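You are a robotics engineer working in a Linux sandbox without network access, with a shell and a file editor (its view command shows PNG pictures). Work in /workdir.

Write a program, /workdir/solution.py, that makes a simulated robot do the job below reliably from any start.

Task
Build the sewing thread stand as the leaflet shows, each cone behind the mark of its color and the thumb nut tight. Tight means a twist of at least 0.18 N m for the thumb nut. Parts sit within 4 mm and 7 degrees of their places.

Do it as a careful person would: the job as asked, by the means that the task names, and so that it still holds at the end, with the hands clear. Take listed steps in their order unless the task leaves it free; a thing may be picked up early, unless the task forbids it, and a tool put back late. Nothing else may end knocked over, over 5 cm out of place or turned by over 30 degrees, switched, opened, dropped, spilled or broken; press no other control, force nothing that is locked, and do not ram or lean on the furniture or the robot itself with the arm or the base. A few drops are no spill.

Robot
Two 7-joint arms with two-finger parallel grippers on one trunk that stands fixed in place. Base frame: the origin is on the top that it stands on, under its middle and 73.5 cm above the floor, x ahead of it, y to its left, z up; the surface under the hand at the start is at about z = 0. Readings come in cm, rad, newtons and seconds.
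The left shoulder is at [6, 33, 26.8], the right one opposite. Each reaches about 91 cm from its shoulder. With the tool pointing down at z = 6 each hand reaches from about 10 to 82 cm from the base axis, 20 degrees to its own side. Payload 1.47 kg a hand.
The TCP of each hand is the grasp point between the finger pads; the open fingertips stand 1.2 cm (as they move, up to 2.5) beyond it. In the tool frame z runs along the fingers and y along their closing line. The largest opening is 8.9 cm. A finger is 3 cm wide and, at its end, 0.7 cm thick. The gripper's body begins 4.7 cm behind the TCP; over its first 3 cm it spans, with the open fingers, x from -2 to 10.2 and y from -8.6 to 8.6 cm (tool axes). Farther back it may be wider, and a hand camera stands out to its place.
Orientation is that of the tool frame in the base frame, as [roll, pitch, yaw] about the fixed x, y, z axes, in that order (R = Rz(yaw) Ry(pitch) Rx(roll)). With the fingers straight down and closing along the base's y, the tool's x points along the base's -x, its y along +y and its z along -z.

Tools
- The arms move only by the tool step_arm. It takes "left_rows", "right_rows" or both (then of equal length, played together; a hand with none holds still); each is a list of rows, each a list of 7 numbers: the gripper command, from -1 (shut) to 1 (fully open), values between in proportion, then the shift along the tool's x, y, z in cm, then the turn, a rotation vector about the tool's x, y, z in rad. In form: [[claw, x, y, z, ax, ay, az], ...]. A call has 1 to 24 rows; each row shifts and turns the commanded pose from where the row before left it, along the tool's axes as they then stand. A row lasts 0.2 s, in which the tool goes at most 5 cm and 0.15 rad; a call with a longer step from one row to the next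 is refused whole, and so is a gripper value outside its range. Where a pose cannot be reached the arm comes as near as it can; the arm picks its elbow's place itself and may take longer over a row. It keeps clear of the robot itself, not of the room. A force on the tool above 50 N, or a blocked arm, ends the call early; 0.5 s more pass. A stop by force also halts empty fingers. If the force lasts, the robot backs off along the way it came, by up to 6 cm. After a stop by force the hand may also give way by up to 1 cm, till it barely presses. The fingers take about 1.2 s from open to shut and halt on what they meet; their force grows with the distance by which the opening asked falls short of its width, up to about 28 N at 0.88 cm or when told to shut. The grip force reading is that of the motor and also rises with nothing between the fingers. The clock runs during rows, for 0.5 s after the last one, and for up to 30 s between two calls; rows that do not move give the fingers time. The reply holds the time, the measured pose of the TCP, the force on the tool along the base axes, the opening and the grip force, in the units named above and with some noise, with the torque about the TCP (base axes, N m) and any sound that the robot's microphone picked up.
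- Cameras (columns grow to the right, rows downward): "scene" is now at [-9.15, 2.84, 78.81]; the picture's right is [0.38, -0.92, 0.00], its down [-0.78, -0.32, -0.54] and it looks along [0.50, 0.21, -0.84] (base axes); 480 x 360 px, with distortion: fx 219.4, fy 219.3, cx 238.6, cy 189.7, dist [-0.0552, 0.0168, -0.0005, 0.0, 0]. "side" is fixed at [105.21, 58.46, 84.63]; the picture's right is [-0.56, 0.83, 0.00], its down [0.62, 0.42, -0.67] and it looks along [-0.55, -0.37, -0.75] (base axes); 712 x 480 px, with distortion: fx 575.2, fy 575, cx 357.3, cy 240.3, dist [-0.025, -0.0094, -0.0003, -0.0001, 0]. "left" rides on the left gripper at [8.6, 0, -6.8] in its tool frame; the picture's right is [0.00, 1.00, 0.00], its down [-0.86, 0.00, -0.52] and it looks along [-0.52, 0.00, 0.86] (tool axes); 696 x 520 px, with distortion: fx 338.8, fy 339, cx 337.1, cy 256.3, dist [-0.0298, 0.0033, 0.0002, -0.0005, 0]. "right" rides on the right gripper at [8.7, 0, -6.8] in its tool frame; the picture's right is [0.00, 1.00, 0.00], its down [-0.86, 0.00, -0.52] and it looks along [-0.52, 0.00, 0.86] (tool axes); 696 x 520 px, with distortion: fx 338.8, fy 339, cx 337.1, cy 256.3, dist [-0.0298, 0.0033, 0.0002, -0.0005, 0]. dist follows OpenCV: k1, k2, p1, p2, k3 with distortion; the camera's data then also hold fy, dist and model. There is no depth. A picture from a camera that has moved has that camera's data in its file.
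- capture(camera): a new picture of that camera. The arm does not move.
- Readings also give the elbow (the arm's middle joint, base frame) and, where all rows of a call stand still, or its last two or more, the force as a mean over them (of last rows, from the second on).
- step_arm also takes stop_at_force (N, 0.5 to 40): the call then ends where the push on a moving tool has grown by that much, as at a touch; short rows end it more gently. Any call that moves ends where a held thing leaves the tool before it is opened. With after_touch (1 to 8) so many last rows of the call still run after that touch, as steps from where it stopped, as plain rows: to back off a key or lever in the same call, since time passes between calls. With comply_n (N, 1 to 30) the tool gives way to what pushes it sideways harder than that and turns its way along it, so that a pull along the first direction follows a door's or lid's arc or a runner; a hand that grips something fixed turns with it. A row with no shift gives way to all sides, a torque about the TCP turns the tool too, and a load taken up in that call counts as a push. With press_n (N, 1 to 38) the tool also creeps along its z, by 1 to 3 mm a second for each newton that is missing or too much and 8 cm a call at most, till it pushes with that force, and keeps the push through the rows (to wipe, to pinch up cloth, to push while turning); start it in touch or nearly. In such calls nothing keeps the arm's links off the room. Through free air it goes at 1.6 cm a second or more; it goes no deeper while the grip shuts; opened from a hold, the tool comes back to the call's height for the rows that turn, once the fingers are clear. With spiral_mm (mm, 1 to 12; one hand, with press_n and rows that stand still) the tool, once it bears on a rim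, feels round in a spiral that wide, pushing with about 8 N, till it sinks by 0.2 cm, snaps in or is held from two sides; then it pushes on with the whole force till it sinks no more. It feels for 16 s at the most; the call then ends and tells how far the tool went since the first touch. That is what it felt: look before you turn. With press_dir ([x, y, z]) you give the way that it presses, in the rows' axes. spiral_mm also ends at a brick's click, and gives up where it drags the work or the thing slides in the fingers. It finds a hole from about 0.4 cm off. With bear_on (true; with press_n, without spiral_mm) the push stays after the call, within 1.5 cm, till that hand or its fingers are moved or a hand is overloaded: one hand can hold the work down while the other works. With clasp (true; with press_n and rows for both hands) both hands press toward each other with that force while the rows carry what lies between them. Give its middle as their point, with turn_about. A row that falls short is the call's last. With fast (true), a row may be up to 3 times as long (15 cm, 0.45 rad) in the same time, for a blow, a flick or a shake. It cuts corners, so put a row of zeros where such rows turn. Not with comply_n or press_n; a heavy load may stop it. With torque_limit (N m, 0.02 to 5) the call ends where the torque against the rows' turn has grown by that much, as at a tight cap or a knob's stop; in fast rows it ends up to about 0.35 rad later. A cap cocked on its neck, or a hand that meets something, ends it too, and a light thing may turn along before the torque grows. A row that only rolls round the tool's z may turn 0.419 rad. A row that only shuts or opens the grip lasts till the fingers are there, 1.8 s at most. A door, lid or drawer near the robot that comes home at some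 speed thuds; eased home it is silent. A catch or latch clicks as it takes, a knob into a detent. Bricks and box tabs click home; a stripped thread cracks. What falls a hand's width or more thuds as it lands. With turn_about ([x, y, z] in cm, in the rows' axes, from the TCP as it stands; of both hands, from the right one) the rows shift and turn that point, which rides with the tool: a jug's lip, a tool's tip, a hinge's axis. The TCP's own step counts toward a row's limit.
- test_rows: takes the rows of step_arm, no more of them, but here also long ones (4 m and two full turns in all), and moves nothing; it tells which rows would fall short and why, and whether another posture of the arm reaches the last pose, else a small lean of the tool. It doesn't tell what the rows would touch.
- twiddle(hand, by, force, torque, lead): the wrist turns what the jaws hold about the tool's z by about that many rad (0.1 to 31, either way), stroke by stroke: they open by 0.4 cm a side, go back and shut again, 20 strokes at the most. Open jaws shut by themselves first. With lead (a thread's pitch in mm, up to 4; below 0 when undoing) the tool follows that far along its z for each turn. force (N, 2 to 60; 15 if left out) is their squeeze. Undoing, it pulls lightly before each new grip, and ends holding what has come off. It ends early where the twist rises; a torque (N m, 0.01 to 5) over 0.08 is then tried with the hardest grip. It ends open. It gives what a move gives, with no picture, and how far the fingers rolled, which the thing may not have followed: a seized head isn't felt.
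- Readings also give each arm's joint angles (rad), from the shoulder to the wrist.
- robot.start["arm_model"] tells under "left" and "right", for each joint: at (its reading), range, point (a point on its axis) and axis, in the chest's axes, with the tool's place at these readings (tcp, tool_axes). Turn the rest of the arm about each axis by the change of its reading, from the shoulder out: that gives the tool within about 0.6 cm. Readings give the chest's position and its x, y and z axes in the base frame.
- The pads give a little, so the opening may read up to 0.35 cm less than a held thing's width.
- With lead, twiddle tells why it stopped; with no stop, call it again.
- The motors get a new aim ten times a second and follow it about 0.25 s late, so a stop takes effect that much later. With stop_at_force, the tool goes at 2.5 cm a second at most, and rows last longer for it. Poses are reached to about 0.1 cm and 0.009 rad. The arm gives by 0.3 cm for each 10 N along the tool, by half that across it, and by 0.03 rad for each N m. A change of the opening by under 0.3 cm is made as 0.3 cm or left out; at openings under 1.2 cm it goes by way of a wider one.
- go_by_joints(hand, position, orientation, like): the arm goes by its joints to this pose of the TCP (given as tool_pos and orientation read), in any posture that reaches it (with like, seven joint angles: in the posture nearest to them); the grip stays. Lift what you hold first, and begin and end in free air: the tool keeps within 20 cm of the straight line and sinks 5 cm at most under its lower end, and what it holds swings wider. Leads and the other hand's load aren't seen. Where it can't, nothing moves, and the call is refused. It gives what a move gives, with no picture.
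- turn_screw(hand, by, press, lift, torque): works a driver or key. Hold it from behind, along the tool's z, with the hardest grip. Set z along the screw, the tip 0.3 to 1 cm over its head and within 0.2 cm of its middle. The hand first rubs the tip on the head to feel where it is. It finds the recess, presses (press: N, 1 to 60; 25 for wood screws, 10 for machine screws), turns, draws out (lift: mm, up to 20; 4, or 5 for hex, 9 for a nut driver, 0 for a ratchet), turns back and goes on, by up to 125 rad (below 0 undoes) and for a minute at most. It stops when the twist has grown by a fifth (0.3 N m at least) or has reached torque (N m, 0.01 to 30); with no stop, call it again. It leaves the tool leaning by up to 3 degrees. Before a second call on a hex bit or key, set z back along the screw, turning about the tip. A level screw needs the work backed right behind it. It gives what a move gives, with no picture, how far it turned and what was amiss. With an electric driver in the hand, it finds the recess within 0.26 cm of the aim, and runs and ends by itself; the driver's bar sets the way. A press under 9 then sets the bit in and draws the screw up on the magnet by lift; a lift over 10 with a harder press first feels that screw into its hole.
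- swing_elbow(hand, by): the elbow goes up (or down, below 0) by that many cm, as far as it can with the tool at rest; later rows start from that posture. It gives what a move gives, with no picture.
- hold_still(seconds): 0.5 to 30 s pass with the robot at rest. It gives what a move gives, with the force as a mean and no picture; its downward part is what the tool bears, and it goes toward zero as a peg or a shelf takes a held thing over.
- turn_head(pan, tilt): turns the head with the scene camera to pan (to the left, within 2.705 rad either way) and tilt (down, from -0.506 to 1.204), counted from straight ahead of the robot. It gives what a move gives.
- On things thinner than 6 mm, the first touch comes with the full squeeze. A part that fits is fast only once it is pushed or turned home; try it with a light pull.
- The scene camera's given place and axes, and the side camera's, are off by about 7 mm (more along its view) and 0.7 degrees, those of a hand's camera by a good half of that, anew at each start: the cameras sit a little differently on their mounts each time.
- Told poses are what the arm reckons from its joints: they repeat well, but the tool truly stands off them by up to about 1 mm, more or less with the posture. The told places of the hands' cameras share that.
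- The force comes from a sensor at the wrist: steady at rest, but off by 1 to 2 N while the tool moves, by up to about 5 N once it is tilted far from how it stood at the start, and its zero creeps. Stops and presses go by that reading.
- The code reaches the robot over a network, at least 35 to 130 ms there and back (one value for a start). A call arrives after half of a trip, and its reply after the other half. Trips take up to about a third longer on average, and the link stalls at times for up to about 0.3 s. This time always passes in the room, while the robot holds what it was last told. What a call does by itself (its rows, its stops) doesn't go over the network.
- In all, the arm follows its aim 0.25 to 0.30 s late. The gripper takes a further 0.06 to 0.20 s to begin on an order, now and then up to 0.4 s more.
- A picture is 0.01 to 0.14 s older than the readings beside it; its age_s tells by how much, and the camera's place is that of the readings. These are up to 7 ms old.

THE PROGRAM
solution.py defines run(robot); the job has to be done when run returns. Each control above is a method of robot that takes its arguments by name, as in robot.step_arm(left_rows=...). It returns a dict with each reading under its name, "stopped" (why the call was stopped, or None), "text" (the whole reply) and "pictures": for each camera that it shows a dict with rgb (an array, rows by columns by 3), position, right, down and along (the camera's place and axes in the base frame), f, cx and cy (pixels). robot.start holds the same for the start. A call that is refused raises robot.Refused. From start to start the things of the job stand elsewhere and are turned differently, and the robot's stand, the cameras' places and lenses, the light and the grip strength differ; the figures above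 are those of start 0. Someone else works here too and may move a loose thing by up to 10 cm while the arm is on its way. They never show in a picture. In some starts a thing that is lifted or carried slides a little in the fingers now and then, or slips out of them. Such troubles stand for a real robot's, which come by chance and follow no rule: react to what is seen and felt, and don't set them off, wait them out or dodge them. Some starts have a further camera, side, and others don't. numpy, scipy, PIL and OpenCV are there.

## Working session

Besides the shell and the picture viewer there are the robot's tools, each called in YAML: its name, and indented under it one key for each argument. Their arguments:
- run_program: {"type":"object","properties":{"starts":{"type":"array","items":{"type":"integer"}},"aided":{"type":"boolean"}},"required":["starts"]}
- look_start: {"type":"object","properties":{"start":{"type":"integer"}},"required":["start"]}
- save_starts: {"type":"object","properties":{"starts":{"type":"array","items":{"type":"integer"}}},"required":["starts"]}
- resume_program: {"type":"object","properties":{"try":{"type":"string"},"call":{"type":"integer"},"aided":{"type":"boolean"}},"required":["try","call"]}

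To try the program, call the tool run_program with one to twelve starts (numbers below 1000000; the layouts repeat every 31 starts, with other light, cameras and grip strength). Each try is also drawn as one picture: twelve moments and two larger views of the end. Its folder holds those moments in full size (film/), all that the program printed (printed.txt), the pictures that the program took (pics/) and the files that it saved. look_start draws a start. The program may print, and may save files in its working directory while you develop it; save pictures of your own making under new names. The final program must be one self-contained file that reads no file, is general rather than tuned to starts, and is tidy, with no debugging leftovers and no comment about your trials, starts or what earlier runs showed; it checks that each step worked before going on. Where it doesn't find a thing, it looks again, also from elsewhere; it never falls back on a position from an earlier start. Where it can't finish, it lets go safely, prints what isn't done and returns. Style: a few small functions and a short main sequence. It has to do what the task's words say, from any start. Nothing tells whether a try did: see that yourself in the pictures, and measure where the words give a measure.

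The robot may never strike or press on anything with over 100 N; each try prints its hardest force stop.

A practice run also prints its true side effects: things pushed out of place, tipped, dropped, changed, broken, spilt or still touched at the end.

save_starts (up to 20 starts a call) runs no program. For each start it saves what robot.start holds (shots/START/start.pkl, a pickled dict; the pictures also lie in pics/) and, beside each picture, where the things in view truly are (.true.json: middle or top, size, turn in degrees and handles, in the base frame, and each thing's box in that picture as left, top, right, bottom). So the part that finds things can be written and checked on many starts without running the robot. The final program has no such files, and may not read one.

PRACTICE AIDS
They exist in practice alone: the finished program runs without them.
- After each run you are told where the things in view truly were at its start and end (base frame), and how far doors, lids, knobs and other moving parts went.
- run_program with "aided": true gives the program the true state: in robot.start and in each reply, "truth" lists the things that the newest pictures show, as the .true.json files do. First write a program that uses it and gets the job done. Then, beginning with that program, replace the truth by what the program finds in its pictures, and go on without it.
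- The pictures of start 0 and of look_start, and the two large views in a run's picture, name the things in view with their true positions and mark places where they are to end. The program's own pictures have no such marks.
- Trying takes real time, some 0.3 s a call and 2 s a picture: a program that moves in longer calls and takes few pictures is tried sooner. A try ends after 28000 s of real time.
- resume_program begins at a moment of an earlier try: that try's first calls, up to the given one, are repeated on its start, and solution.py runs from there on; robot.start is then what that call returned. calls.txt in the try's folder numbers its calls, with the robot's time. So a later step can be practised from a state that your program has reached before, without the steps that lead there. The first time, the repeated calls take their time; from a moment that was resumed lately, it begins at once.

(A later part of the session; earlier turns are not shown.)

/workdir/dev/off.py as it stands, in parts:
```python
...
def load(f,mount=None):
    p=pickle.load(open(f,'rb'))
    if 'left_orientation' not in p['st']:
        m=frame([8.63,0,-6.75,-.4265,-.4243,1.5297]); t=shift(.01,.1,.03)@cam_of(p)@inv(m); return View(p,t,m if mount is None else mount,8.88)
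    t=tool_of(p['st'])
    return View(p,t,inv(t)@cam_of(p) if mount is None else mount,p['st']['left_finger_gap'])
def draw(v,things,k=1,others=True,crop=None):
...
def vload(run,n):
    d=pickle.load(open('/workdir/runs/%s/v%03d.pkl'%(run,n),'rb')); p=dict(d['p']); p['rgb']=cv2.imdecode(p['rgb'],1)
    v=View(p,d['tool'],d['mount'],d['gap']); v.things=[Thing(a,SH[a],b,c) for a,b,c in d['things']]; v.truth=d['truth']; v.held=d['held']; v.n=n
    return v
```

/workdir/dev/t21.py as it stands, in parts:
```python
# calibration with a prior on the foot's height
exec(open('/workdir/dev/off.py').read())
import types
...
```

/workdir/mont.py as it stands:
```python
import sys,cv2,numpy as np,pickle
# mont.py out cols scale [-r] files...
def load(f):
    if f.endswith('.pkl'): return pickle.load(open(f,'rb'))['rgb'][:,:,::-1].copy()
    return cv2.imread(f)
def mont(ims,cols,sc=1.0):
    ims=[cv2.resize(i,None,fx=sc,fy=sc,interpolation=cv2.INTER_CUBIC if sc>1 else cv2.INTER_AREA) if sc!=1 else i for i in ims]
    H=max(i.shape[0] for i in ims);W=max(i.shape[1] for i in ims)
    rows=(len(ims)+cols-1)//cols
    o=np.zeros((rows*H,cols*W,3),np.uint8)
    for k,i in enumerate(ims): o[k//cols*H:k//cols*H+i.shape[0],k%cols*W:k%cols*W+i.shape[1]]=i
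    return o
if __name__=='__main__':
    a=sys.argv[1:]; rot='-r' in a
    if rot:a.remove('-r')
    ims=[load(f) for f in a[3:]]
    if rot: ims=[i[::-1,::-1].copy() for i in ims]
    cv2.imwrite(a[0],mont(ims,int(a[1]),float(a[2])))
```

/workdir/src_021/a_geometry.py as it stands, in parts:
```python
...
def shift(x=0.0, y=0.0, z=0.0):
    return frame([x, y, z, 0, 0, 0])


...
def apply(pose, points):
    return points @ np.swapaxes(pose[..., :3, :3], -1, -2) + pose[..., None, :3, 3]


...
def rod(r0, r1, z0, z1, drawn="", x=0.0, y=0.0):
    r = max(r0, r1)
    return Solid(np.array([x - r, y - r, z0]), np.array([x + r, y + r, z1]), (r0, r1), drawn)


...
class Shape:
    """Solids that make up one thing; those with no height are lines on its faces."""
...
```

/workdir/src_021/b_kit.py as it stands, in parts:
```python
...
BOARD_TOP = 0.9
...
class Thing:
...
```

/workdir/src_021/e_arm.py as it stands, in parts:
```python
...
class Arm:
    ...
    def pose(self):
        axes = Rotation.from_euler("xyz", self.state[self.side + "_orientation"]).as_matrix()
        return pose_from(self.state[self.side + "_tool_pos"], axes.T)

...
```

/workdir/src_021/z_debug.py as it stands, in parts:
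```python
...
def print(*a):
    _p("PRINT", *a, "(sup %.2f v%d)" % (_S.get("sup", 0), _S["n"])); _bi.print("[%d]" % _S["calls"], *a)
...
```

run_program:
  starts: [115,116,117,118,119,120,121,122,123,124]

```text
start 115: the program ran to its end; ended at 1224 s after 570 calls; force stops 0; side effects: none; picture: runs/021_start115/film.png
truly, at the start (base frame, cm): thread stand foot middle [50.0, 10.5, 2.7], turned -180.0 degrees; mast middle [67.0, 8.5, 8.7], turned -180.0 degrees; spindle middle [34.0, 19.0, 4.9], turned -180.0 degrees; cone holder middle [65.2, 33.4, 1.6], turned 159.0 degrees; red mini cone middle [19.9, 7.1, 4.5], turned 45.0 degrees; spindle middle [29.5, 19.0, 4.9], turned -180.0 degrees; cone holder middle [46.9, 25.2, 2.5], turned 160.0 degrees; yellow mini cone middle [74.0, 8.5, 4.5], turned -180.0 degrees; spindle middle [25.0, 19.0, 4.9], turned -180.0 degrees; cone holder middle [34.0, 33.0, 1.6], turned 65.0 degrees; blue mini cone middle [32.2, 8.5, 4.5], turned -180.0 degrees; guide arm middle [74.5, 23.5, 2.5], turned -180.0 degrees; thumb nut middle [16.1, 21.4, 1.7], turned -32.0 degrees; thread stand leaflet middle [47.7, -9.8, 13.3], turned 177.0 degrees; thread stand parts board middle [50.0, 16.0, 1.6], turned -180.0 degrees
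truly, at the end (base frame, cm): thread stand foot middle [49.9, 10.4, 2.7], turned -180.0 degrees; mast middle [49.9, 6.6, 10.1], turned 179.0 degrees; spindle middle [49.9, 12.5, 6.3], turned -165.0 degrees; cone holder middle [58.3, 12.6, 5.3], turned 173.0 degrees; red mini cone middle [58.3, 12.6, 7.8], turned -83.0 degrees; spindle middle [41.4, 12.5, 6.3], turned -149.0 degrees; cone holder middle [49.9, 12.5, 5.3], turned 129.0 degrees; yellow mini cone middle [49.9, 12.5, 7.8], turned 119.0 degrees; spindle middle [58.4, 12.6, 6.3], turned 105.0 degrees; cone holder middle [41.4, 12.5, 5.3], turned -145.0 degrees; blue mini cone middle [41.4, 12.5, 7.8], turned 165.0 degrees; guide arm middle [50.0, 6.6, 16.2], turned 178.0 degrees; thumb nut middle [49.9, 6.6, 17.4], turned 6.0 degrees; thread stand leaflet middle [47.7, -9.8, 13.3], turned 177.0 degrees; thread stand parts board middle [49.9, 15.9, 1.6], turned -180.0 degrees
Setback: the spindle slipped out.
Setback: the cone is not where it was.
Setback: the nut is not seen in the hand.
The thread stand is built and its thumb nut is tight.

start 116: the program ran to its end; ended at 918 s after 427 calls; force stops 0; side effects: none; picture: runs/021_start116/film.png
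truly, at the start (base frame, cm): thread stand foot middle [52.1, 12.6, 2.7], turned -176.0 degrees; mast middle [69.2, 11.7, 8.7], turned -176.0 degrees; spindle middle [35.5, 19.9, 4.9], turned -176.0 degrees; cone holder middle [58.3, 28.9, 2.5], turned 59.0 degrees; red mini cone middle [27.8, 7.5, 4.5], turned -132.0 degrees; spindle middle [31.0, 19.6, 4.9], turned -176.0 degrees; cone holder middle [46.0, 29.3, 2.5], turned 32.0 degrees; yellow mini cone middle [82.3, 10.7, 4.5], turned -150.0 degrees; spindle middle [26.5, 19.3, 4.9], turned -176.0 degrees; cone holder middle [16.8, 15.8, 2.5], turned 149.0 degrees; blue mini cone middle [34.5, 9.3, 4.5], turned -176.0 degrees; guide arm middle [75.6, 27.2, 2.5], turned -176.0 degrees; thumb nut middle [19.4, 21.8, 1.7], turned -176.0 degrees; thread stand leaflet middle [50.4, -11.2, 13.3], turned 177.0 degrees; thread stand parts board middle [51.7, 18.0, 1.6], turned -176.0 degrees
truly, at the end (base frame, cm): thread stand foot middle [52.1, 12.6, 2.7], turned -176.0 degrees; mast middle [52.4, 8.7, 10.1], turned -178.0 degrees; spindle middle [52.0, 14.7, 6.3], turned -156.0 degrees; cone holder middle [52.0, 14.6, 5.3], turned 2.0 degrees; red mini cone middle [60.6, 15.3, 7.8], turned 66.0 degrees; spindle middle [43.5, 14.1, 6.3], turned -156.0 degrees; cone holder middle [43.4, 14.2, 5.3], turned 172.0 degrees; yellow mini cone middle [52.0, 14.6, 7.8], turned 109.0 degrees; spindle middle [60.5, 15.3, 6.3], turned -128.0 degrees; cone holder middle [60.5, 15.3, 5.3], turned -134.0 degrees; blue mini cone middle [43.4, 14.2, 7.8], turned 173.0 degrees; guide arm middle [52.4, 8.8, 16.2], turned -179.0 degrees; thumb nut middle [52.4, 8.7, 17.4], turned -85.0 degrees; thread stand leaflet middle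 [50.4, -11.2, 13.3], turned 177.0 degrees; thread stand parts board middle [51.7, 18.0, 1.6], turned -176.0 degrees
The thread stand is built and its thumb nut is tight.

start 117: the program ran to its end; ended at 875 s after 395 calls; force stops 0; side effects: none; picture: runs/021_start117/film.png
truly, at the start (base frame, cm): thread stand foot middle [50.5, 12.5, 2.7], turned -177.0 degrees; mast middle [67.6, 11.2, 8.7], turned -177.0 degrees; spindle middle [34.1, 20.3, 4.9], turned -177.0 degrees; cone holder middle [87.1, 10.8, 2.5], turned -97.0 degrees; red mini cone middle [22.4, 9.2, 4.5], turned -152.0 degrees; spindle middle [29.6, 20.1, 4.9], turned -177.0 degrees; cone holder middle [50.6, 29.7, 2.5], turned -63.0 degrees; yellow mini cone middle [74.6, 11.5, 4.5], turned -177.0 degrees; spindle middle [25.1, 19.9, 4.9], turned -177.0 degrees; cone holder middle [40.8, 30.1, 2.3], turned 42.0 degrees; blue mini cone middle [32.0, 9.9, 4.5], turned -43.0 degrees; guide arm middle [74.4, 26.5, 2.5], turned -177.0 degrees; thumb nut middle [18.0, 22.6, 1.7], turned -177.0 degrees; thread stand leaflet middle [52.0, -11.4, 13.3], turned -177.0 degrees; thread stand parts board middle [50.3, 18.0, 1.6], turned -177.0 degrees
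truly, at the end (base frame, cm): thread stand foot middle [50.5, 12.5, 2.7], turned -178.0 degrees; mast middle [50.6, 8.7, 10.1], turned -178.0 degrees; spindle middle [50.4, 14.7, 6.3], turned -162.0 degrees; cone holder middle [59.0, 15.0, 5.3], turned -156.0 degrees; red mini cone middle [59.0, 15.0, 7.8], turned 45.0 degrees; spindle middle [41.9, 14.3, 6.3], turned -145.0 degrees; cone holder middle [50.4, 14.7, 5.3], turned -105.0 degrees; yellow mini cone middle [50.4, 14.7, 7.8], turned 125.0 degrees; spindle middle [58.9, 15.0, 6.3], turned -133.0 degrees; cone holder middle [42.0, 14.3, 5.3], turned -44.0 degrees; blue mini cone middle [42.0, 14.3, 7.8], turned -56.0 degrees; guide arm middle [50.7, 8.7, 16.2], turned -180.0 degrees; thumb nut middle [50.6, 8.7, 17.4], turned -136.0 degrees; thread stand leaflet middle [52.0, -11.4, 13.3], turned -177.0 degrees; thread stand parts board middle [50.3, 18.0, 1.6], turned -178.0 degrees
The thread stand is built and its thumb nut is tight.

start 118: the program ran to its end; ended at 1128 s after 503 calls; force stops 0; side effects: none; picture: runs/021_start118/film.png
truly, at the start (base frame, cm): thread stand foot middle [50.0, 10.5, 2.7], turned 180.0 degrees; mast middle [67.0, 8.5, 8.7], turned 180.0 degrees; spindle middle [34.0, 19.0, 4.9], turned 180.0 degrees; cone holder middle [57.0, 21.8, 2.5], turned -7.0 degrees; red mini cone middle [19.6, 7.5, 4.5], turned 96.0 degrees; spindle middle [29.5, 19.0, 4.9], turned 180.0 degrees; cone holder middle [82.2, 29.6, 2.1], turned -24.0 degrees; yellow mini cone middle [74.0, 9.4, 4.5], turned -117.0 degrees; spindle middle [25.0, 19.0, 4.9], turned 180.0 degrees; cone holder middle [51.4, 32.0, 1.6], turned -53.0 degrees; blue mini cone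 middle [32.2, 8.5, 4.5], turned 180.0 degrees; guide arm middle [74.5, 23.5, 2.5], turned 180.0 degrees; thumb nut middle [18.0, 22.0, 1.7], turned 180.0 degrees; thread stand leaflet middle [47.0, -11.3, 13.3], turned 176.0 degrees; thread stand parts board middle [50.0, 16.0, 1.6], turned 180.0 degrees
truly, at the end (base frame, cm): thread stand foot middle [50.0, 10.6, 2.7], turned 180.0 degrees; mast middle [50.0, 6.7, 10.1], turned 179.0 degrees; spindle middle [50.0, 12.7, 6.3], turned -165.0 degrees; cone holder middle [50.1, 12.7, 5.3], turned -52.0 degrees; red mini cone middle [58.5, 12.9, 7.8], turned -158.0 degrees; spindle middle [41.5, 12.7, 6.3], turned -150.0 degrees; cone holder middle [58.5, 12.8, 5.3], turned -155.0 degrees; yellow mini cone middle [50.1, 12.6, 7.8], turned -100.0 degrees; spindle middle [58.5, 12.7, 6.3], turned -136.0 degrees; cone holder middle [41.6, 12.7, 5.3], turned -44.0 degrees; blue mini cone middle [41.6, 12.7, 7.8], turned 16.0 degrees; guide arm middle [50.1, 6.7, 16.2], turned 177.0 degrees; thumb nut middle [50.0, 6.7, 17.4], turned -97.0 degrees; thread stand leaflet middle [47.0, -11.3, 13.3], turned 176.0 degrees; thread stand parts board middle [50.0, 16.0, 1.6], turned 180.0 degrees
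Setback: the holder slipped out.
Setback: the cone slipped out.
The thread stand is built and its thumb nut is tight.

start 119: the program ran to its end; ended at 914 s after 396 calls; force stops 0; side effects: none; picture: runs/021_start119/film.png
truly, at the start (base frame, cm): thread stand foot middle [51.7, 9.3, 2.7], turned 180.0 degrees; mast middle [68.7, 7.1, 8.7], turned 180.0 degrees; spindle middle [35.8, 17.8, 4.9], turned 180.0 degrees; cone holder middle [59.1, 23.9, 2.5], turned 71.0 degrees; red mini cone middle [26.2, 7.4, 4.5], turned 180.0 degrees; spindle middle [31.3, 17.9, 4.9], turned 180.0 degrees; cone holder middle [40.4, 33.1, 1.6], turned -82.0 degrees; yellow mini cone middle [80.7, 6.2, 4.5], turned 65.0 degrees; spindle middle [26.8, 17.9, 4.9], turned 180.0 degrees; cone holder middle [18.3, 2.3, 2.3], turned 9.0 degrees; blue mini cone middle [33.9, 7.3, 4.5], turned 180.0 degrees; guide arm middle [76.3, 22.1, 2.5], turned 180.0 degrees; thumb nut middle [21.1, 13.8, 1.7], turned -85.0 degrees; thread stand leaflet middle [48.6, -11.3, 13.3], turned 180.0 degrees; thread stand parts board middle [51.7, 14.7, 1.6], turned 180.0 degrees
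truly, at the end (base frame, cm): thread stand foot middle [51.7, 9.3, 2.7], turned 180.0 degrees; mast middle [51.7, 5.4, 10.1], turned 180.0 degrees; spindle middle [51.8, 11.5, 6.3], turned -166.0 degrees; cone holder middle [51.8, 11.5, 5.3], turned 25.0 degrees; red mini cone middle [60.4, 11.4, 7.8], turned 14.0 degrees; spindle middle [43.2, 11.5, 6.3], turned -149.0 degrees; cone holder middle [43.3, 11.5, 5.3], turned 67.0 degrees; yellow mini cone middle [51.8, 11.6, 7.8], turned -40.0 degrees; spindle middle [60.3, 11.4, 6.3], turned -122.0 degrees; cone holder middle [60.3, 11.4, 5.3], turned 42.0 degrees; blue mini cone middle [43.3, 11.5, 7.8], turned 164.0 degrees; guide arm middle [51.7, 5.4, 16.2], turned 179.0 degrees; thumb nut middle [51.7, 5.4, 17.4], turned 99.0 degrees; thread stand leaflet middle [48.6, -11.3, 13.3], turned 180.0 degrees; thread stand parts board middle [51.7, 14.7, 1.6], turned 180.0 degrees
The thread stand is built and its thumb nut is tight.

start 120: the program ran to its end; ended at 912 s after 406 calls; force stops 0; side effects: none; picture: runs/021_start120/film.png
truly, at the start (base frame, cm): thread stand foot middle [49.7, 11.9, 2.7], turned -180.0 degrees; mast middle [66.7, 9.9, 8.7], turned -180.0 degrees; spindle middle [33.6, 20.2, 4.9], turned -180.0 degrees; cone holder middle [89.1, 16.4, 2.1], turned -92.0 degrees; red mini cone middle [23.6, 10.9, 4.5], turned 114.0 degrees; spindle middle [29.1, 20.2, 4.9], turned -180.0 degrees; cone holder middle [51.8, 25.8, 2.5], turned -75.0 degrees; yellow mini cone middle [83.9, 9.6, 4.5], turned -8.0 degrees; spindle middle [24.6, 20.1, 4.9], turned -180.0 degrees; cone holder middle [33.9, 27.1, 2.5], turned -172.0 degrees; blue mini cone middle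 [31.9, 9.7, 4.5], turned -180.0 degrees; guide arm middle [74.1, 25.0, 2.5], turned -180.0 degrees; thumb nut middle [19.5, 19.1, 1.7], turned 58.0 degrees; thread stand leaflet middle [50.3, -9.7, 13.3], turned 170.0 degrees; thread stand parts board middle [49.7, 17.3, 1.6], turned -180.0 degrees
truly, at the end (base frame, cm): thread stand foot middle [49.7, 11.9, 2.7], turned -180.0 degrees; mast middle [49.8, 8.0, 10.1], turned 180.0 degrees; spindle middle [49.7, 14.0, 6.3], turned -164.0 degrees; cone holder middle [58.2, 14.1, 5.3], turned -151.0 degrees; red mini cone middle [58.2, 14.1, 7.8], turned -51.0 degrees; spindle middle [41.2, 14.0, 6.3], turned -155.0 degrees; cone holder middle [49.7, 14.0, 5.3], turned -120.0 degrees; yellow mini cone middle [49.7, 14.0, 7.8], turned -97.0 degrees; spindle middle [58.2, 14.1, 6.3], turned -119.0 degrees; cone holder middle [41.2, 13.9, 5.3], turned -7.0 degrees; blue mini cone middle [41.2, 13.9, 7.8], turned 16.0 degrees; guide arm middle [49.8, 8.0, 16.2], turned 179.0 degrees; thumb nut middle [49.8, 8.0, 17.4], turned 139.0 degrees; thread stand leaflet middle [50.3, -9.7, 13.3], turned 170.0 degrees; thread stand parts board middle [49.7, 17.3, 1.6], turned -180.0 degrees
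The thread stand is built and its thumb nut is tight.

start 121: the program ran to its end; ended at 1008 s after 444 calls; force stops 0; side effects: none; picture: runs/021_start121/film.png
truly, at the start (base frame, cm): thread stand foot middle [50.1, 23.0, 2.7], turned 44.0 degrees; mast middle [66.9, 8.3, 8.7], turned 178.0 degrees; spindle middle [34.2, 19.7, 4.9], turned 178.0 degrees; cone holder middle [85.9, 7.1, 2.5], turned -76.0 degrees; red mini cone middle [24.4, 9.5, 4.5], turned 178.0 degrees; spindle middle [29.7, 19.8, 4.9], turned 178.0 degrees; cone holder middle [43.6, 5.6, 2.5], turned 94.0 degrees; yellow mini cone middle [78.7, 7.5, 4.5], turned -19.0 degrees; spindle middle [25.2, 19.9, 4.9], turned 178.0 degrees; cone holder middle [8.6, 12.8, 1.6], turned -55.0 degrees; blue mini cone middle [32.1, 9.2, 4.5], turned 178.0 degrees; guide arm middle [74.8, 23.0, 2.5], turned 178.0 degrees; thumb nut middle [18.4, 14.7, 1.7], turned -164.0 degrees; thread stand leaflet middle [47.1, -11.5, 13.3], turned -178.0 degrees; thread stand parts board middle [50.1, 16.2, 1.6], turned 178.0 degrees
truly, at the end (base frame, cm): thread stand foot middle [50.1, 23.0, 2.7], turned 44.0 degrees; mast middle [47.4, 25.8, 10.0], turned -137.0 degrees; spindle middle [51.7, 21.5, 6.3], turned -167.0 degrees; cone holder middle [57.8, 27.4, 5.3], turned -152.0 degrees; red mini cone middle [45.6, 15.6, 7.8], turned 43.0 degrees; spindle middle [57.8, 27.5, 6.3], turned -3.0 degrees; cone holder middle [51.7, 21.5, 5.3], turned 123.0 degrees; yellow mini cone middle [51.6, 21.5, 7.8], turned -125.0 degrees; spindle middle [45.5, 15.6, 6.3], turned 148.0 degrees; cone holder middle [45.6, 15.6, 5.3], turned -161.0 degrees; blue mini cone middle [57.8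, 27.3, 7.8], turned 28.0 degrees; guide arm middle [47.4, 25.8, 16.2], turned -139.0 degrees; thumb nut middle [47.4, 25.8, 17.4], turned -141.0 degrees; thread stand parts board middle [50.1, 16.2, 1.6], turned 178.0 degrees; thread stand leaflet middle [47.1, -11.5, 13.3], turned -178.0 degrees
Setback: the holder could not be taken as it lay, so room was made.
The thread stand is built and its thumb nut is tight.

start 122: the program ran to its end; ended at 898 s after 404 calls; force stops 0; side effects: none; picture: runs/021_start122/film.png
truly, at the start (base frame, cm): thread stand foot middle [50.9, 20.3, 2.6], turned -76.0 degrees; mast middle [67.0, 8.5, 8.7], turned -180.0 degrees; spindle middle [34.0, 19.0, 4.9], turned -180.0 degrees; cone holder middle [67.9, 18.0, 2.5], turned -65.0 degrees; red mini cone middle [24.5, 8.5, 4.5], turned -180.0 degrees; spindle middle [29.5, 19.0, 4.9], turned -180.0 degrees; cone holder middle [74.3, 31.4, 1.6], turned 146.0 degrees; yellow mini cone middle [84.9, 8.0, 4.5], turned 20.0 degrees; spindle middle [25.0, 19.0, 4.9], turned -180.0 degrees; cone holder middle [23.9, 33.6, 1.6], turned -82.0 degrees; blue mini cone middle [32.2, 8.5, 4.5], turned -180.0 degrees; guide arm middle [74.5, 23.5, 2.5], turned -180.0 degrees; thumb nut middle [18.0, 22.0, 1.7], turned -180.0 degrees; cream pillowcase middle [56.5, -61.6, 14.8], its own corners [[74.9, -49.8, 14.5], [74.2, -49.9, 14.7], [74.3, -49.7, 14.9], [74.7, -50.5, 14.9]], 28% lying open; ironing board middle [66.1, -62.0, -29.6], turned -180.0 degrees; thread stand parts board middle [50.0, 16.0, 1.6], turned -180.0 degrees
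truly, at the end (base frame, cm): thread stand foot middle [50.9, 20.3, 2.6], turned -76.0 degrees; mast middle [54.7, 21.3, 9.9], turned 103.0 degrees; spindle middle [48.8, 19.8, 6.2], turned 1.0 degrees; cone holder middle [48.9, 19.8, 5.2], turned 85.0 degrees; red mini cone middle [46.8, 28.1, 7.5], turned -106.0 degrees; spindle middle [51.0, 11.6, 6.3], turned 14.0 degrees; cone holder middle [51.0, 11.6, 5.3], turned -111.0 degrees; yellow mini cone middle [48.8, 19.9, 7.6], turned 99.0 degrees; spindle middle [46.8, 28.0, 6.1], turned -16.0 degrees; cone holder middle [46.8, 28.0, 5.1], turned -52.0 degrees; blue mini cone middle [51.0, 11.6, 7.8], turned 179.0 degrees; guide arm middle [54.6, 21.4, 16.1], turned 102.0 degrees; thumb nut middle [54.7, 21.4, 17.3], turned 113.0 degrees; thread stand parts board middle [50.0, 16.0, 1.6], turned -180.0 degrees; thread stand leaflet middle [48.8, -9.2, 13.3], turned 179.0 degrees
The thread stand is built and its thumb nut is tight.

start 123: the program ran to its end; ended at 879 s after 385 calls; force stops 0; side effects: none; picture: runs/021_start123/film.png
truly, at the start (base frame, cm): thread stand foot middle [50.0, 10.5, 2.7], turned 180.0 degrees; mast middle [67.0, 8.5, 8.7], turned 180.0 degrees; spindle middle [34.0, 19.0, 4.9], turned 180.0 degrees; cone holder middle [83.0, 10.6, 2.5], turned -46.0 degrees; red mini cone middle [24.5, 8.5, 4.5], turned -180.0 degrees; spindle middle [29.5, 19.0, 4.9], turned 180.0 degrees; cone holder middle [75.1, 32.5, 1.6], turned 103.0 degrees; yellow mini cone middle [74.0, 8.5, 4.5], turned -180.0 degrees; spindle middle [25.0, 19.0, 4.9], turned 180.0 degrees; cone holder middle [38.4, 31.2, 1.6], turned 89.0 degrees; blue mini cone middle [32.2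, 8.5, 4.5], turned -180.0 degrees; guide arm middle [74.5, 23.5, 2.5], turned 180.0 degrees; thumb nut middle [16.3, 22.5, 1.7], turned 27.0 degrees; thread stand leaflet middle [50.2, -9.7, 13.3], turned 175.0 degrees; thread stand parts board middle [50.0, 16.0, 1.6], turned -180.0 degrees
truly, at the end (base frame, cm): thread stand foot middle [50.0, 10.5, 2.7], turned 180.0 degrees; mast middle [50.0, 6.7, 10.1], turned 179.0 degrees; spindle middle [50.0, 12.7, 6.3], turned -165.0 degrees; cone holder middle [58.5, 12.7, 5.3], turned -135.0 degrees; red mini cone middle [58.4, 12.8, 7.8], turned 15.0 degrees; spindle middle [41.5, 12.7, 6.3], turned -150.0 degrees; cone holder middle [41.5, 12.6, 5.3], turned -152.0 degrees; yellow mini cone middle [49.9, 12.6, 7.8], turned 120.0 degrees; spindle middle [58.5, 12.7, 6.3], turned -136.0 degrees; cone holder middle [49.9, 12.6, 5.3], turned 44.0 degrees; blue mini cone middle [41.5, 12.6, 7.8], turned 15.0 degrees; guide arm middle [50.0, 6.7, 16.2], turned 178.0 degrees; thumb nut middle [50.0, 6.7, 17.4], turned 170.0 degrees; thread stand leaflet middle [50.2, -9.7, 13.3], turned 175.0 degrees; thread stand parts board middle [50.0, 16.0, 1.6], turned 180.0 degrees
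The thread stand is built and its thumb nut is tight.

start 124: the program ran to its end; ended at 1069 s after 490 calls; force stops 0; side effects: none; picture: runs/021_start124/film.png
truly, at the start (base frame, cm): thread stand foot middle [50.0, 10.6, 2.7], turned -180.0 degrees; mast middle [67.0, 8.5, 8.7], turned -180.0 degrees; spindle middle [34.0, 19.0, 4.9], turned -180.0 degrees; cone holder middle [85.4, 6.7, 2.5], turned 123.0 degrees; red mini cone middle [22.9, 7.1, 4.5], turned 104.0 degrees; spindle middle [29.5, 19.0, 4.9], turned -180.0 degrees; cone holder middle [52.4, 32.2, 1.6], turned 78.0 degrees; yellow mini cone middle [74.0, 8.5, 4.5], turned -180.0 degrees; spindle middle [25.0, 19.0, 4.9], turned -180.0 degrees; cone holder middle [12.7, 23.9, 2.5], turned -177.0 degrees; blue mini cone middle [32.2, 8.5, 4.5], turned -180.0 degrees; guide arm middle [74.5, 23.5, 2.5], turned -180.0 degrees; thumb nut middle [18.0, 22.0, 1.7], turned -180.0 degrees; thread stand leaflet middle [53.1, -11.6, 13.3], turned -168.0 degrees; thread stand parts board middle [50.0, 16.0, 1.6], turned -180.0 degrees
truly, at the end (base frame, cm): thread stand foot middle [50.0, 10.6, 2.7], turned -180.0 degrees; mast middle [50.0, 6.7, 10.1], turned 180.0 degrees; spindle middle [50.0, 12.7, 6.3], turned -165.0 degrees; cone holder middle [58.5, 12.7, 5.3], turned 63.0 degrees; red mini cone middle [58.5, 12.7, 7.8], turned -60.0 degrees; spindle middle [41.5, 12.7, 6.3], turned -150.0 degrees; cone holder middle [50.1, 12.7, 5.3], turned -151.0 degrees; yellow mini cone middle [50.1, 12.7, 7.8], turned 105.0 degrees; spindle middle [58.5, 12.7, 6.3], turned -119.0 degrees; cone holder middle [41.5, 12.6, 5.3], turned 17.0 degrees; blue mini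 cone middle [41.4, 12.6, 7.8], turned 165.0 degrees; guide arm middle [50.0, 6.7, 16.2], turned 179.0 degrees; thumb nut middle [50.0, 6.7, 17.4], turned -96.0 degrees; thread stand leaflet middle [53.1, -11.6, 13.3], turned -168.0 degrees; thread stand parts board middle [50.0, 16.0, 1.6], turned -180.0 degrees
Setback: the holder is not where it was.
Setback: the hand did not get to the holder.
The thread stand is built and its thumb nut is tight.
```

```bash
cd /workdir; md5sum solution.py runs/021_start115/solution.py; ls runs/021_start124 runs/021_start124/film | head -40; ls runs/021_start124/pics | wc -l; head -c 600 runs/021_start124/calls.txt; for s in 115 116 117 118 119 120 121 122 123 124; do echo $s $(grep -c twiddle runs/021_start$s/calls.txt) $(grep twiddle runs/021_start$s/calls.txt | tail -1 | cut -c1-200); done
```

```text
53604fda0a56090122b80258b0c978fc  solution.py
53604fda0a56090122b80258b0c978fc  runs/021_start115/solution.py
runs/021_start124:
calls.txt
film
film.png
pics
printed.txt
solution.py

runs/021_start124/film:
00_0s.png
01_26s.png
02_92s.png
03_128s.png
04_163s.png
05_236s.png
06_296s.png
07_437s.png
08_551s.png
09_687s.png
10_1010s.png
11_1069s.png
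196
1 1.4 s step_arm
2 4.0 s step_arm
3 4.8 s step_arm
4 7.4 s go_by_joints
5 8.4 s hold_still
6 8.5 s capture
7 11.0 s go_by_joints
8 12.1 s hold_still
9 12.1 s capture
10 14.1 s go_by_joints
11 15.1 s hold_still
12 15.2 s capture
13 19.8 s go_by_joints
14 20.9 s hold_still
15 21.0 s capture
16 23.2 s go_by_joints
17 24.3 s hold_still
18 24.4 s capture
19 26.2 s go_by_joints
20 27.2 s hold_still
21 27.3 s capture
22 30.2 s go_by_joints
23 31.3 s hold_still
24 31.3 s capture
25 33.4 s go_by_joints
26 34.5 s hold_still
27 34.5 s capture
28 37.3 s go_by_joints
29 38.4 s hold_still
30 38.5 s capture
115 3 553 1198.5 s twiddle
116 3 410 893.8 s twiddle
117 3 378 850.6 s twiddle
118 3 486 1103.1 s twiddle
119 3 379 887.3 s twiddle
120 3 389 887.3 s twiddle
121 3 427 981.0 s twiddle
122 3 387 871.2 s twiddle
123 3 368 854.1 s twiddle
124 3 473 1044.5 s twiddle
```

View /workdir/runs/021_start124/film.png

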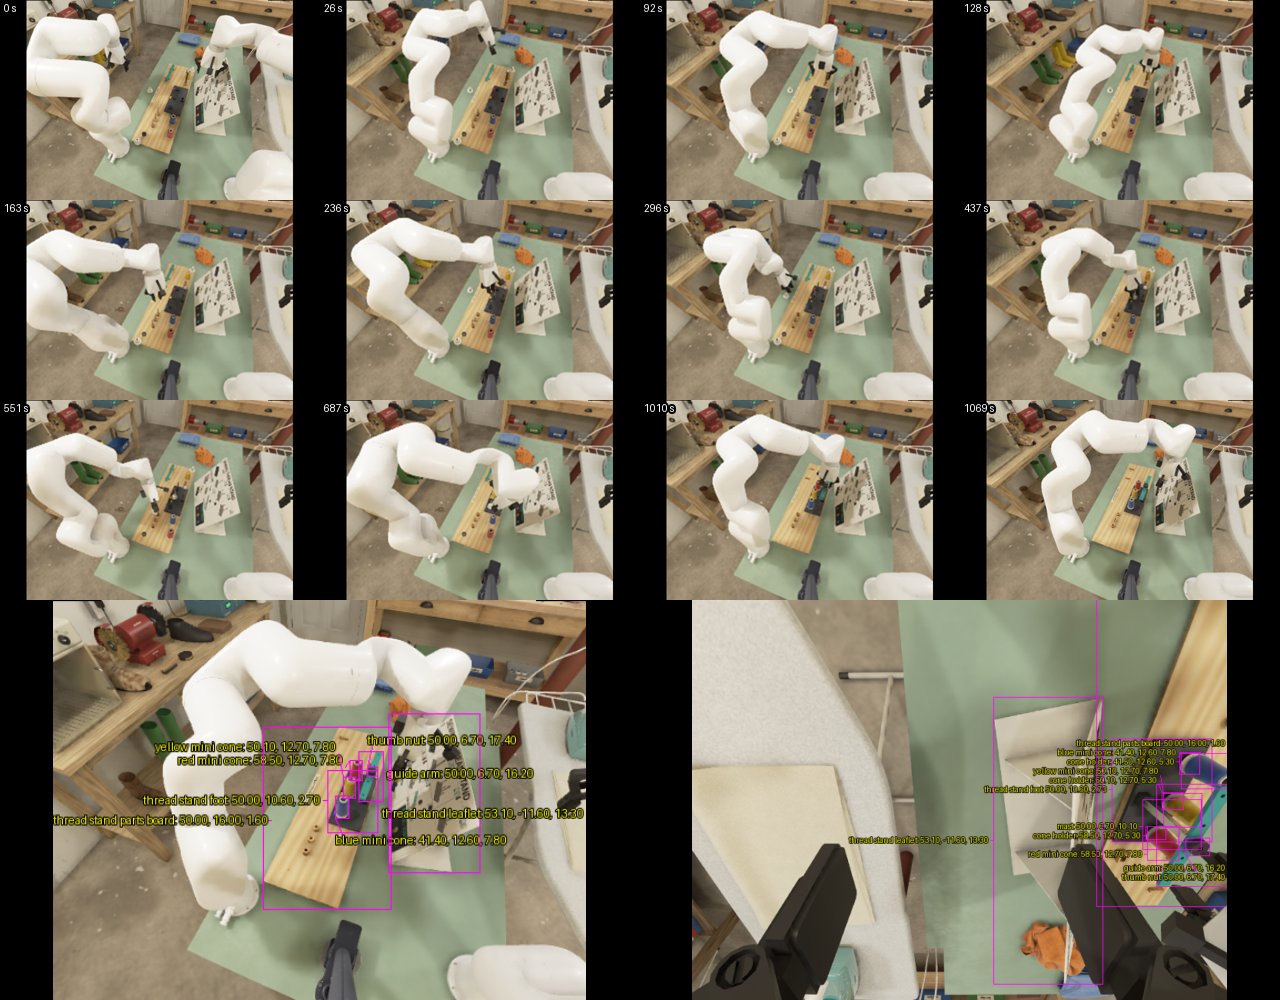

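```bash
cd /workdir; cat > dev/ends.py <<'E'
import sys,glob,cv2,numpy as np
tiles=[]
for r in sorted(glob.glob('/workdir/runs/%s_start*'%sys.argv[1])):
    P=sorted(glob.glob(r+'/pics/*left.png'))
    im=cv2.imread(P[-3]); im=im[90:400,150:530].copy()
    cv2.putText(im,r.split('start')[1],(4,22),0,0.8,(255,255,255),2); tiles.append(im)
while len(tiles)%4: tiles.append(tiles[0]*0)
cv2.imwrite('/workdir/pics/ends.png',np.vstack([np.hstack(tiles[i:i+4]) for i in range(0,len(tiles),4)]))
E
python dev/ends.py 021; ls runs/021_start124/pics | sed -n 1,4p; python - <<'E'
import re
for s in (124,115):
    L=[l.split() for l in open('/workdir/runs/021_start%d/calls.txt'%s)]
    n=0;o=[]
    for l in L:
        if l[-1]=='capture': n+=1; o.append('%d:%s@%.0f'%(n,l[0],float(l[1])))
    print(s,' '.join(o[28:62] if s==124 else o[-32:]))
E
```

```text
000_left.json
000_left.png
000_right.json
000_right.png
124 29:141@250 30:148@263 31:160@282 32:166@290 33:169@296 34:174@306 35:177@310 36:180@313 37:183@318 38:186@322 39:189@325 40:192@330 41:195@334 42:198@338 43:202@372 44:207@379 45:212@386 46:218@399 47:221@404 48:228@421 49:239@443 50:245@452 51:252@469 52:255@472 53:258@475 54:261@480 55:264@484 56:267@487 57:270@491 58:273@494 59:276@498 60:281@529 61:284@534 62:293@557
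115 83:413@779 84:421@801 85:430@821 86:436@828 87:439@834 88:446@847 89:456@860 90:461@865 91:469@877 92:474@891 93:477@897 94:484@912 95:496@938 96:499@941 97:502@944 98:505@949 99:508@953 100:511@956 101:514@960 102:517@963 103:520@967 104:525@992 105:528@998 106:534@1009 107:543@1025 108:546@1028 109:549@1034 110:558@1209 111:561@1213 112:564@1216 113:567@1219 114:570@1224
```

View /workdir/pics/ends.png

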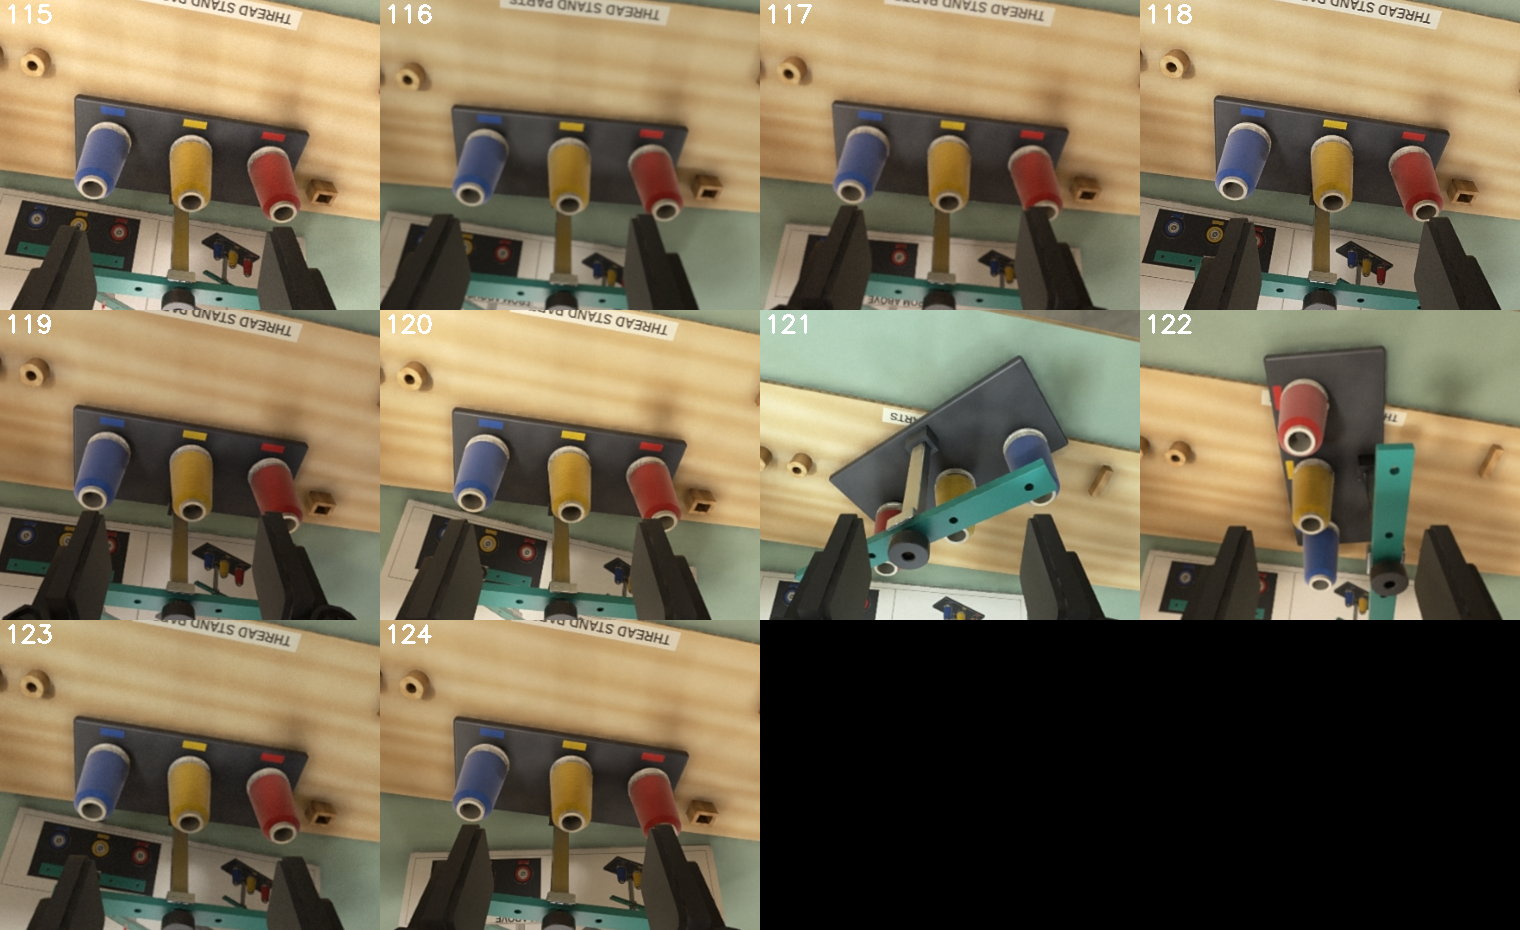

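```bash
cd /workdir; sed -n 243,252p runs/021_start124/calls.txt | tr '\n' ';'; echo; python - <<'E'
import glob,cv2,numpy as np
T=[]
for s,ns in ((124,(33,46,50)),(115,(92,93,94))):
    P=sorted(glob.glob('/workdir/runs/021_start%d/pics/*left.png'%s))
    for n in ns:
        im=cv2.resize(cv2.imread(P[n]),None,fx=.7,fy=.7); cv2.putText(im,'%d #%d'%(s,n),(4,22),0,0.7,(255,255,255),2); T.append(im)
cv2.imwrite('/workdir/pics/sb.png',np.vstack([np.hstack(T[:3]),np.hstack(T[3:])]))
E
```

```text
243 450.9 s go_by_joints;244 451.9 s hold_still;245 452.0 s capture;246 456.3 s step_arm;247 457.9 s step_arm;248 460.7 s go_by_joints;249 466.9 s go_by_joints;250 467.8 s go_by_joints;251 468.9 s hold_still;252 469.0 s capture;
```

View /workdir/pics/sb.png

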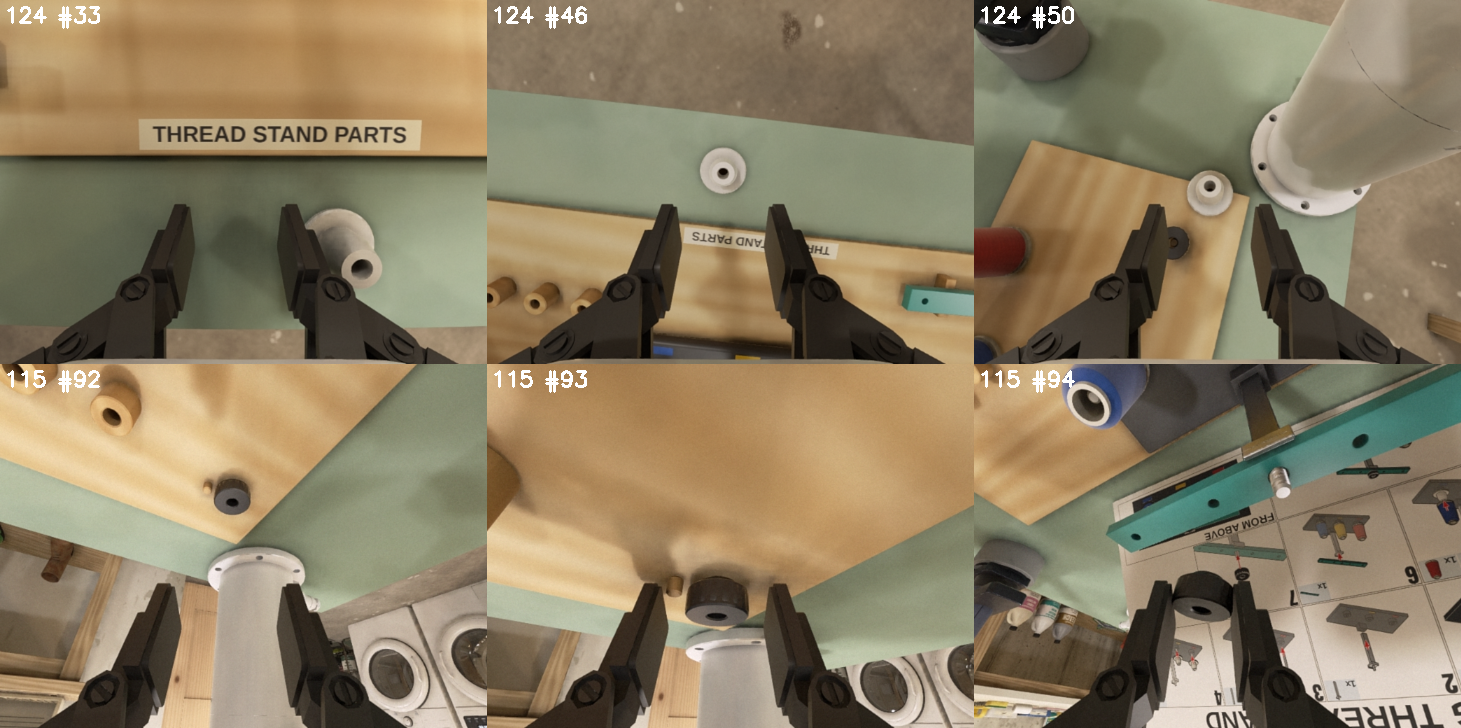

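```bash
cd /workdir; cat > dev/t23.py <<'E'
exec(open('/workdir/dev/off.py').read())
run='020_start114'
T=[];P=[]
fs=sorted(glob.glob('/workdir/runs/%s/v*.pkl'%run))
ref=vload(run,len(fs)); B=[t for t in ref.things if t.name=='board'][0]
pegs=Thing('peg',Shape(rod(0.3,0.3,BOARD_TOP,1.8,'bts',32.0,-6.0)),B.pose)
def best(pt,lo):
    c=[]
    for n in range(lo,len(fs)+1):
        d=pickle.load(open(fs[n-1],'rb')); cam=d['tool']@d['mount']; q=apply(inv(cam),pt[None])[0]
        if q[2]>5 and abs(q[0]/q[2])<.85 and -.68<q[1]/q[2]<.12: c.append((q[2],n))
    return [n for _,n in sorted(c)]
for loc,lo,k in (((32,-6),16,4),((25.5,7.5),60,1),((17.8,7.5),60,1),((-24,7.5),16,2)):
    pt=(B.pose@shift(*loc,1.3))[:3,3]
    for n in best(pt,lo)[:k]:
        v=vload(run,n); im=draw(v,[pegs] if loc[0]==32 else [],k=4,others=False,crop=(pt,42)); cv2.putText(im,'%s v%d'%(loc,n),(4,22),0,0.7,(255,255,255),2); T.append(im)
while len(T)%4: T.append(T[0]*0)
cv2.imwrite('/workdir/pics/peg.png',np.vstack([np.hstack(T[i:i+4]) for i in range(0,len(T),4)]))
E
OMP_NUM_THREADS=1 python dev/t23.py
```

```text
(no output)
```

View /workdir/pics/peg.png

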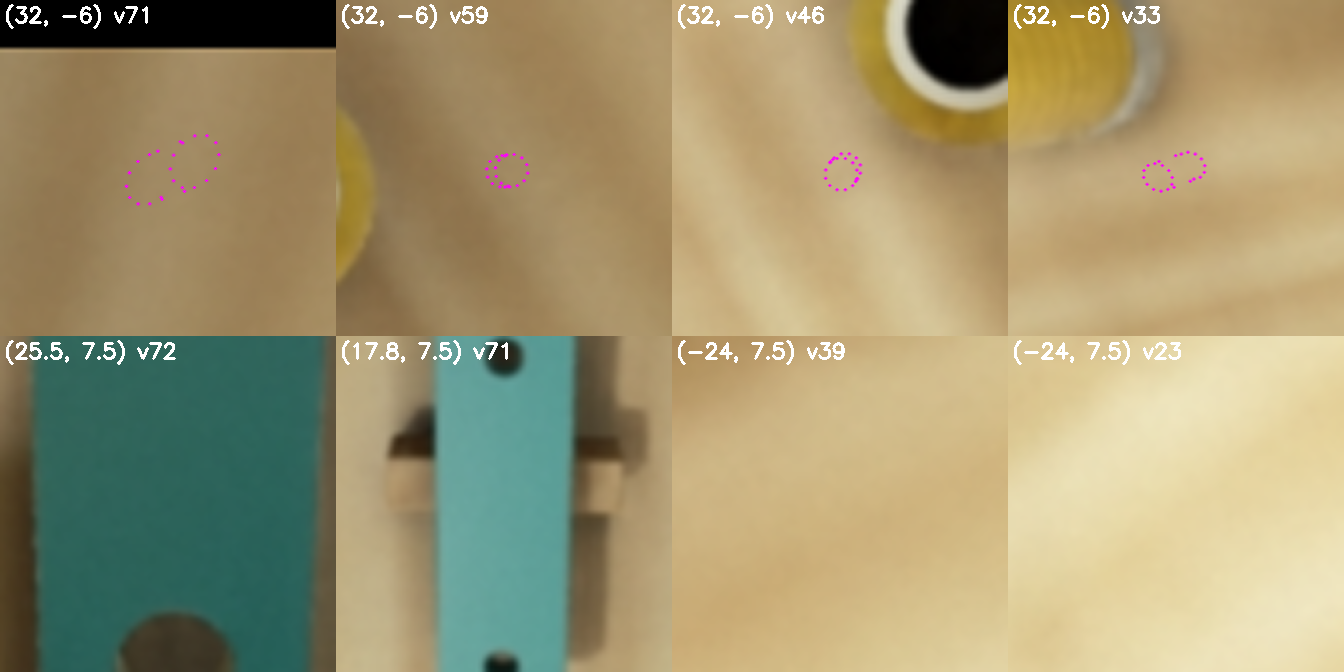

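```bash
cd /workdir; sed -i "s/'bts',32.0,-6.0/'bts',-32.0,6.0/; s/(((32,-6),16,4),((25.5,7.5),60,1),((17.8,7.5),60,1),((-24,7.5),16,2))/(((-32,6),16,4),((-25.5,-7.5),69,1),((-17.8,-7.5),69,1),((24,-7.5),16,2))/; s/loc\[0\]==32/loc[0]==-32/" dev/t23.py; OMP_NUM_THREADS=1 python dev/t23.py
```

```text
(no output)
```

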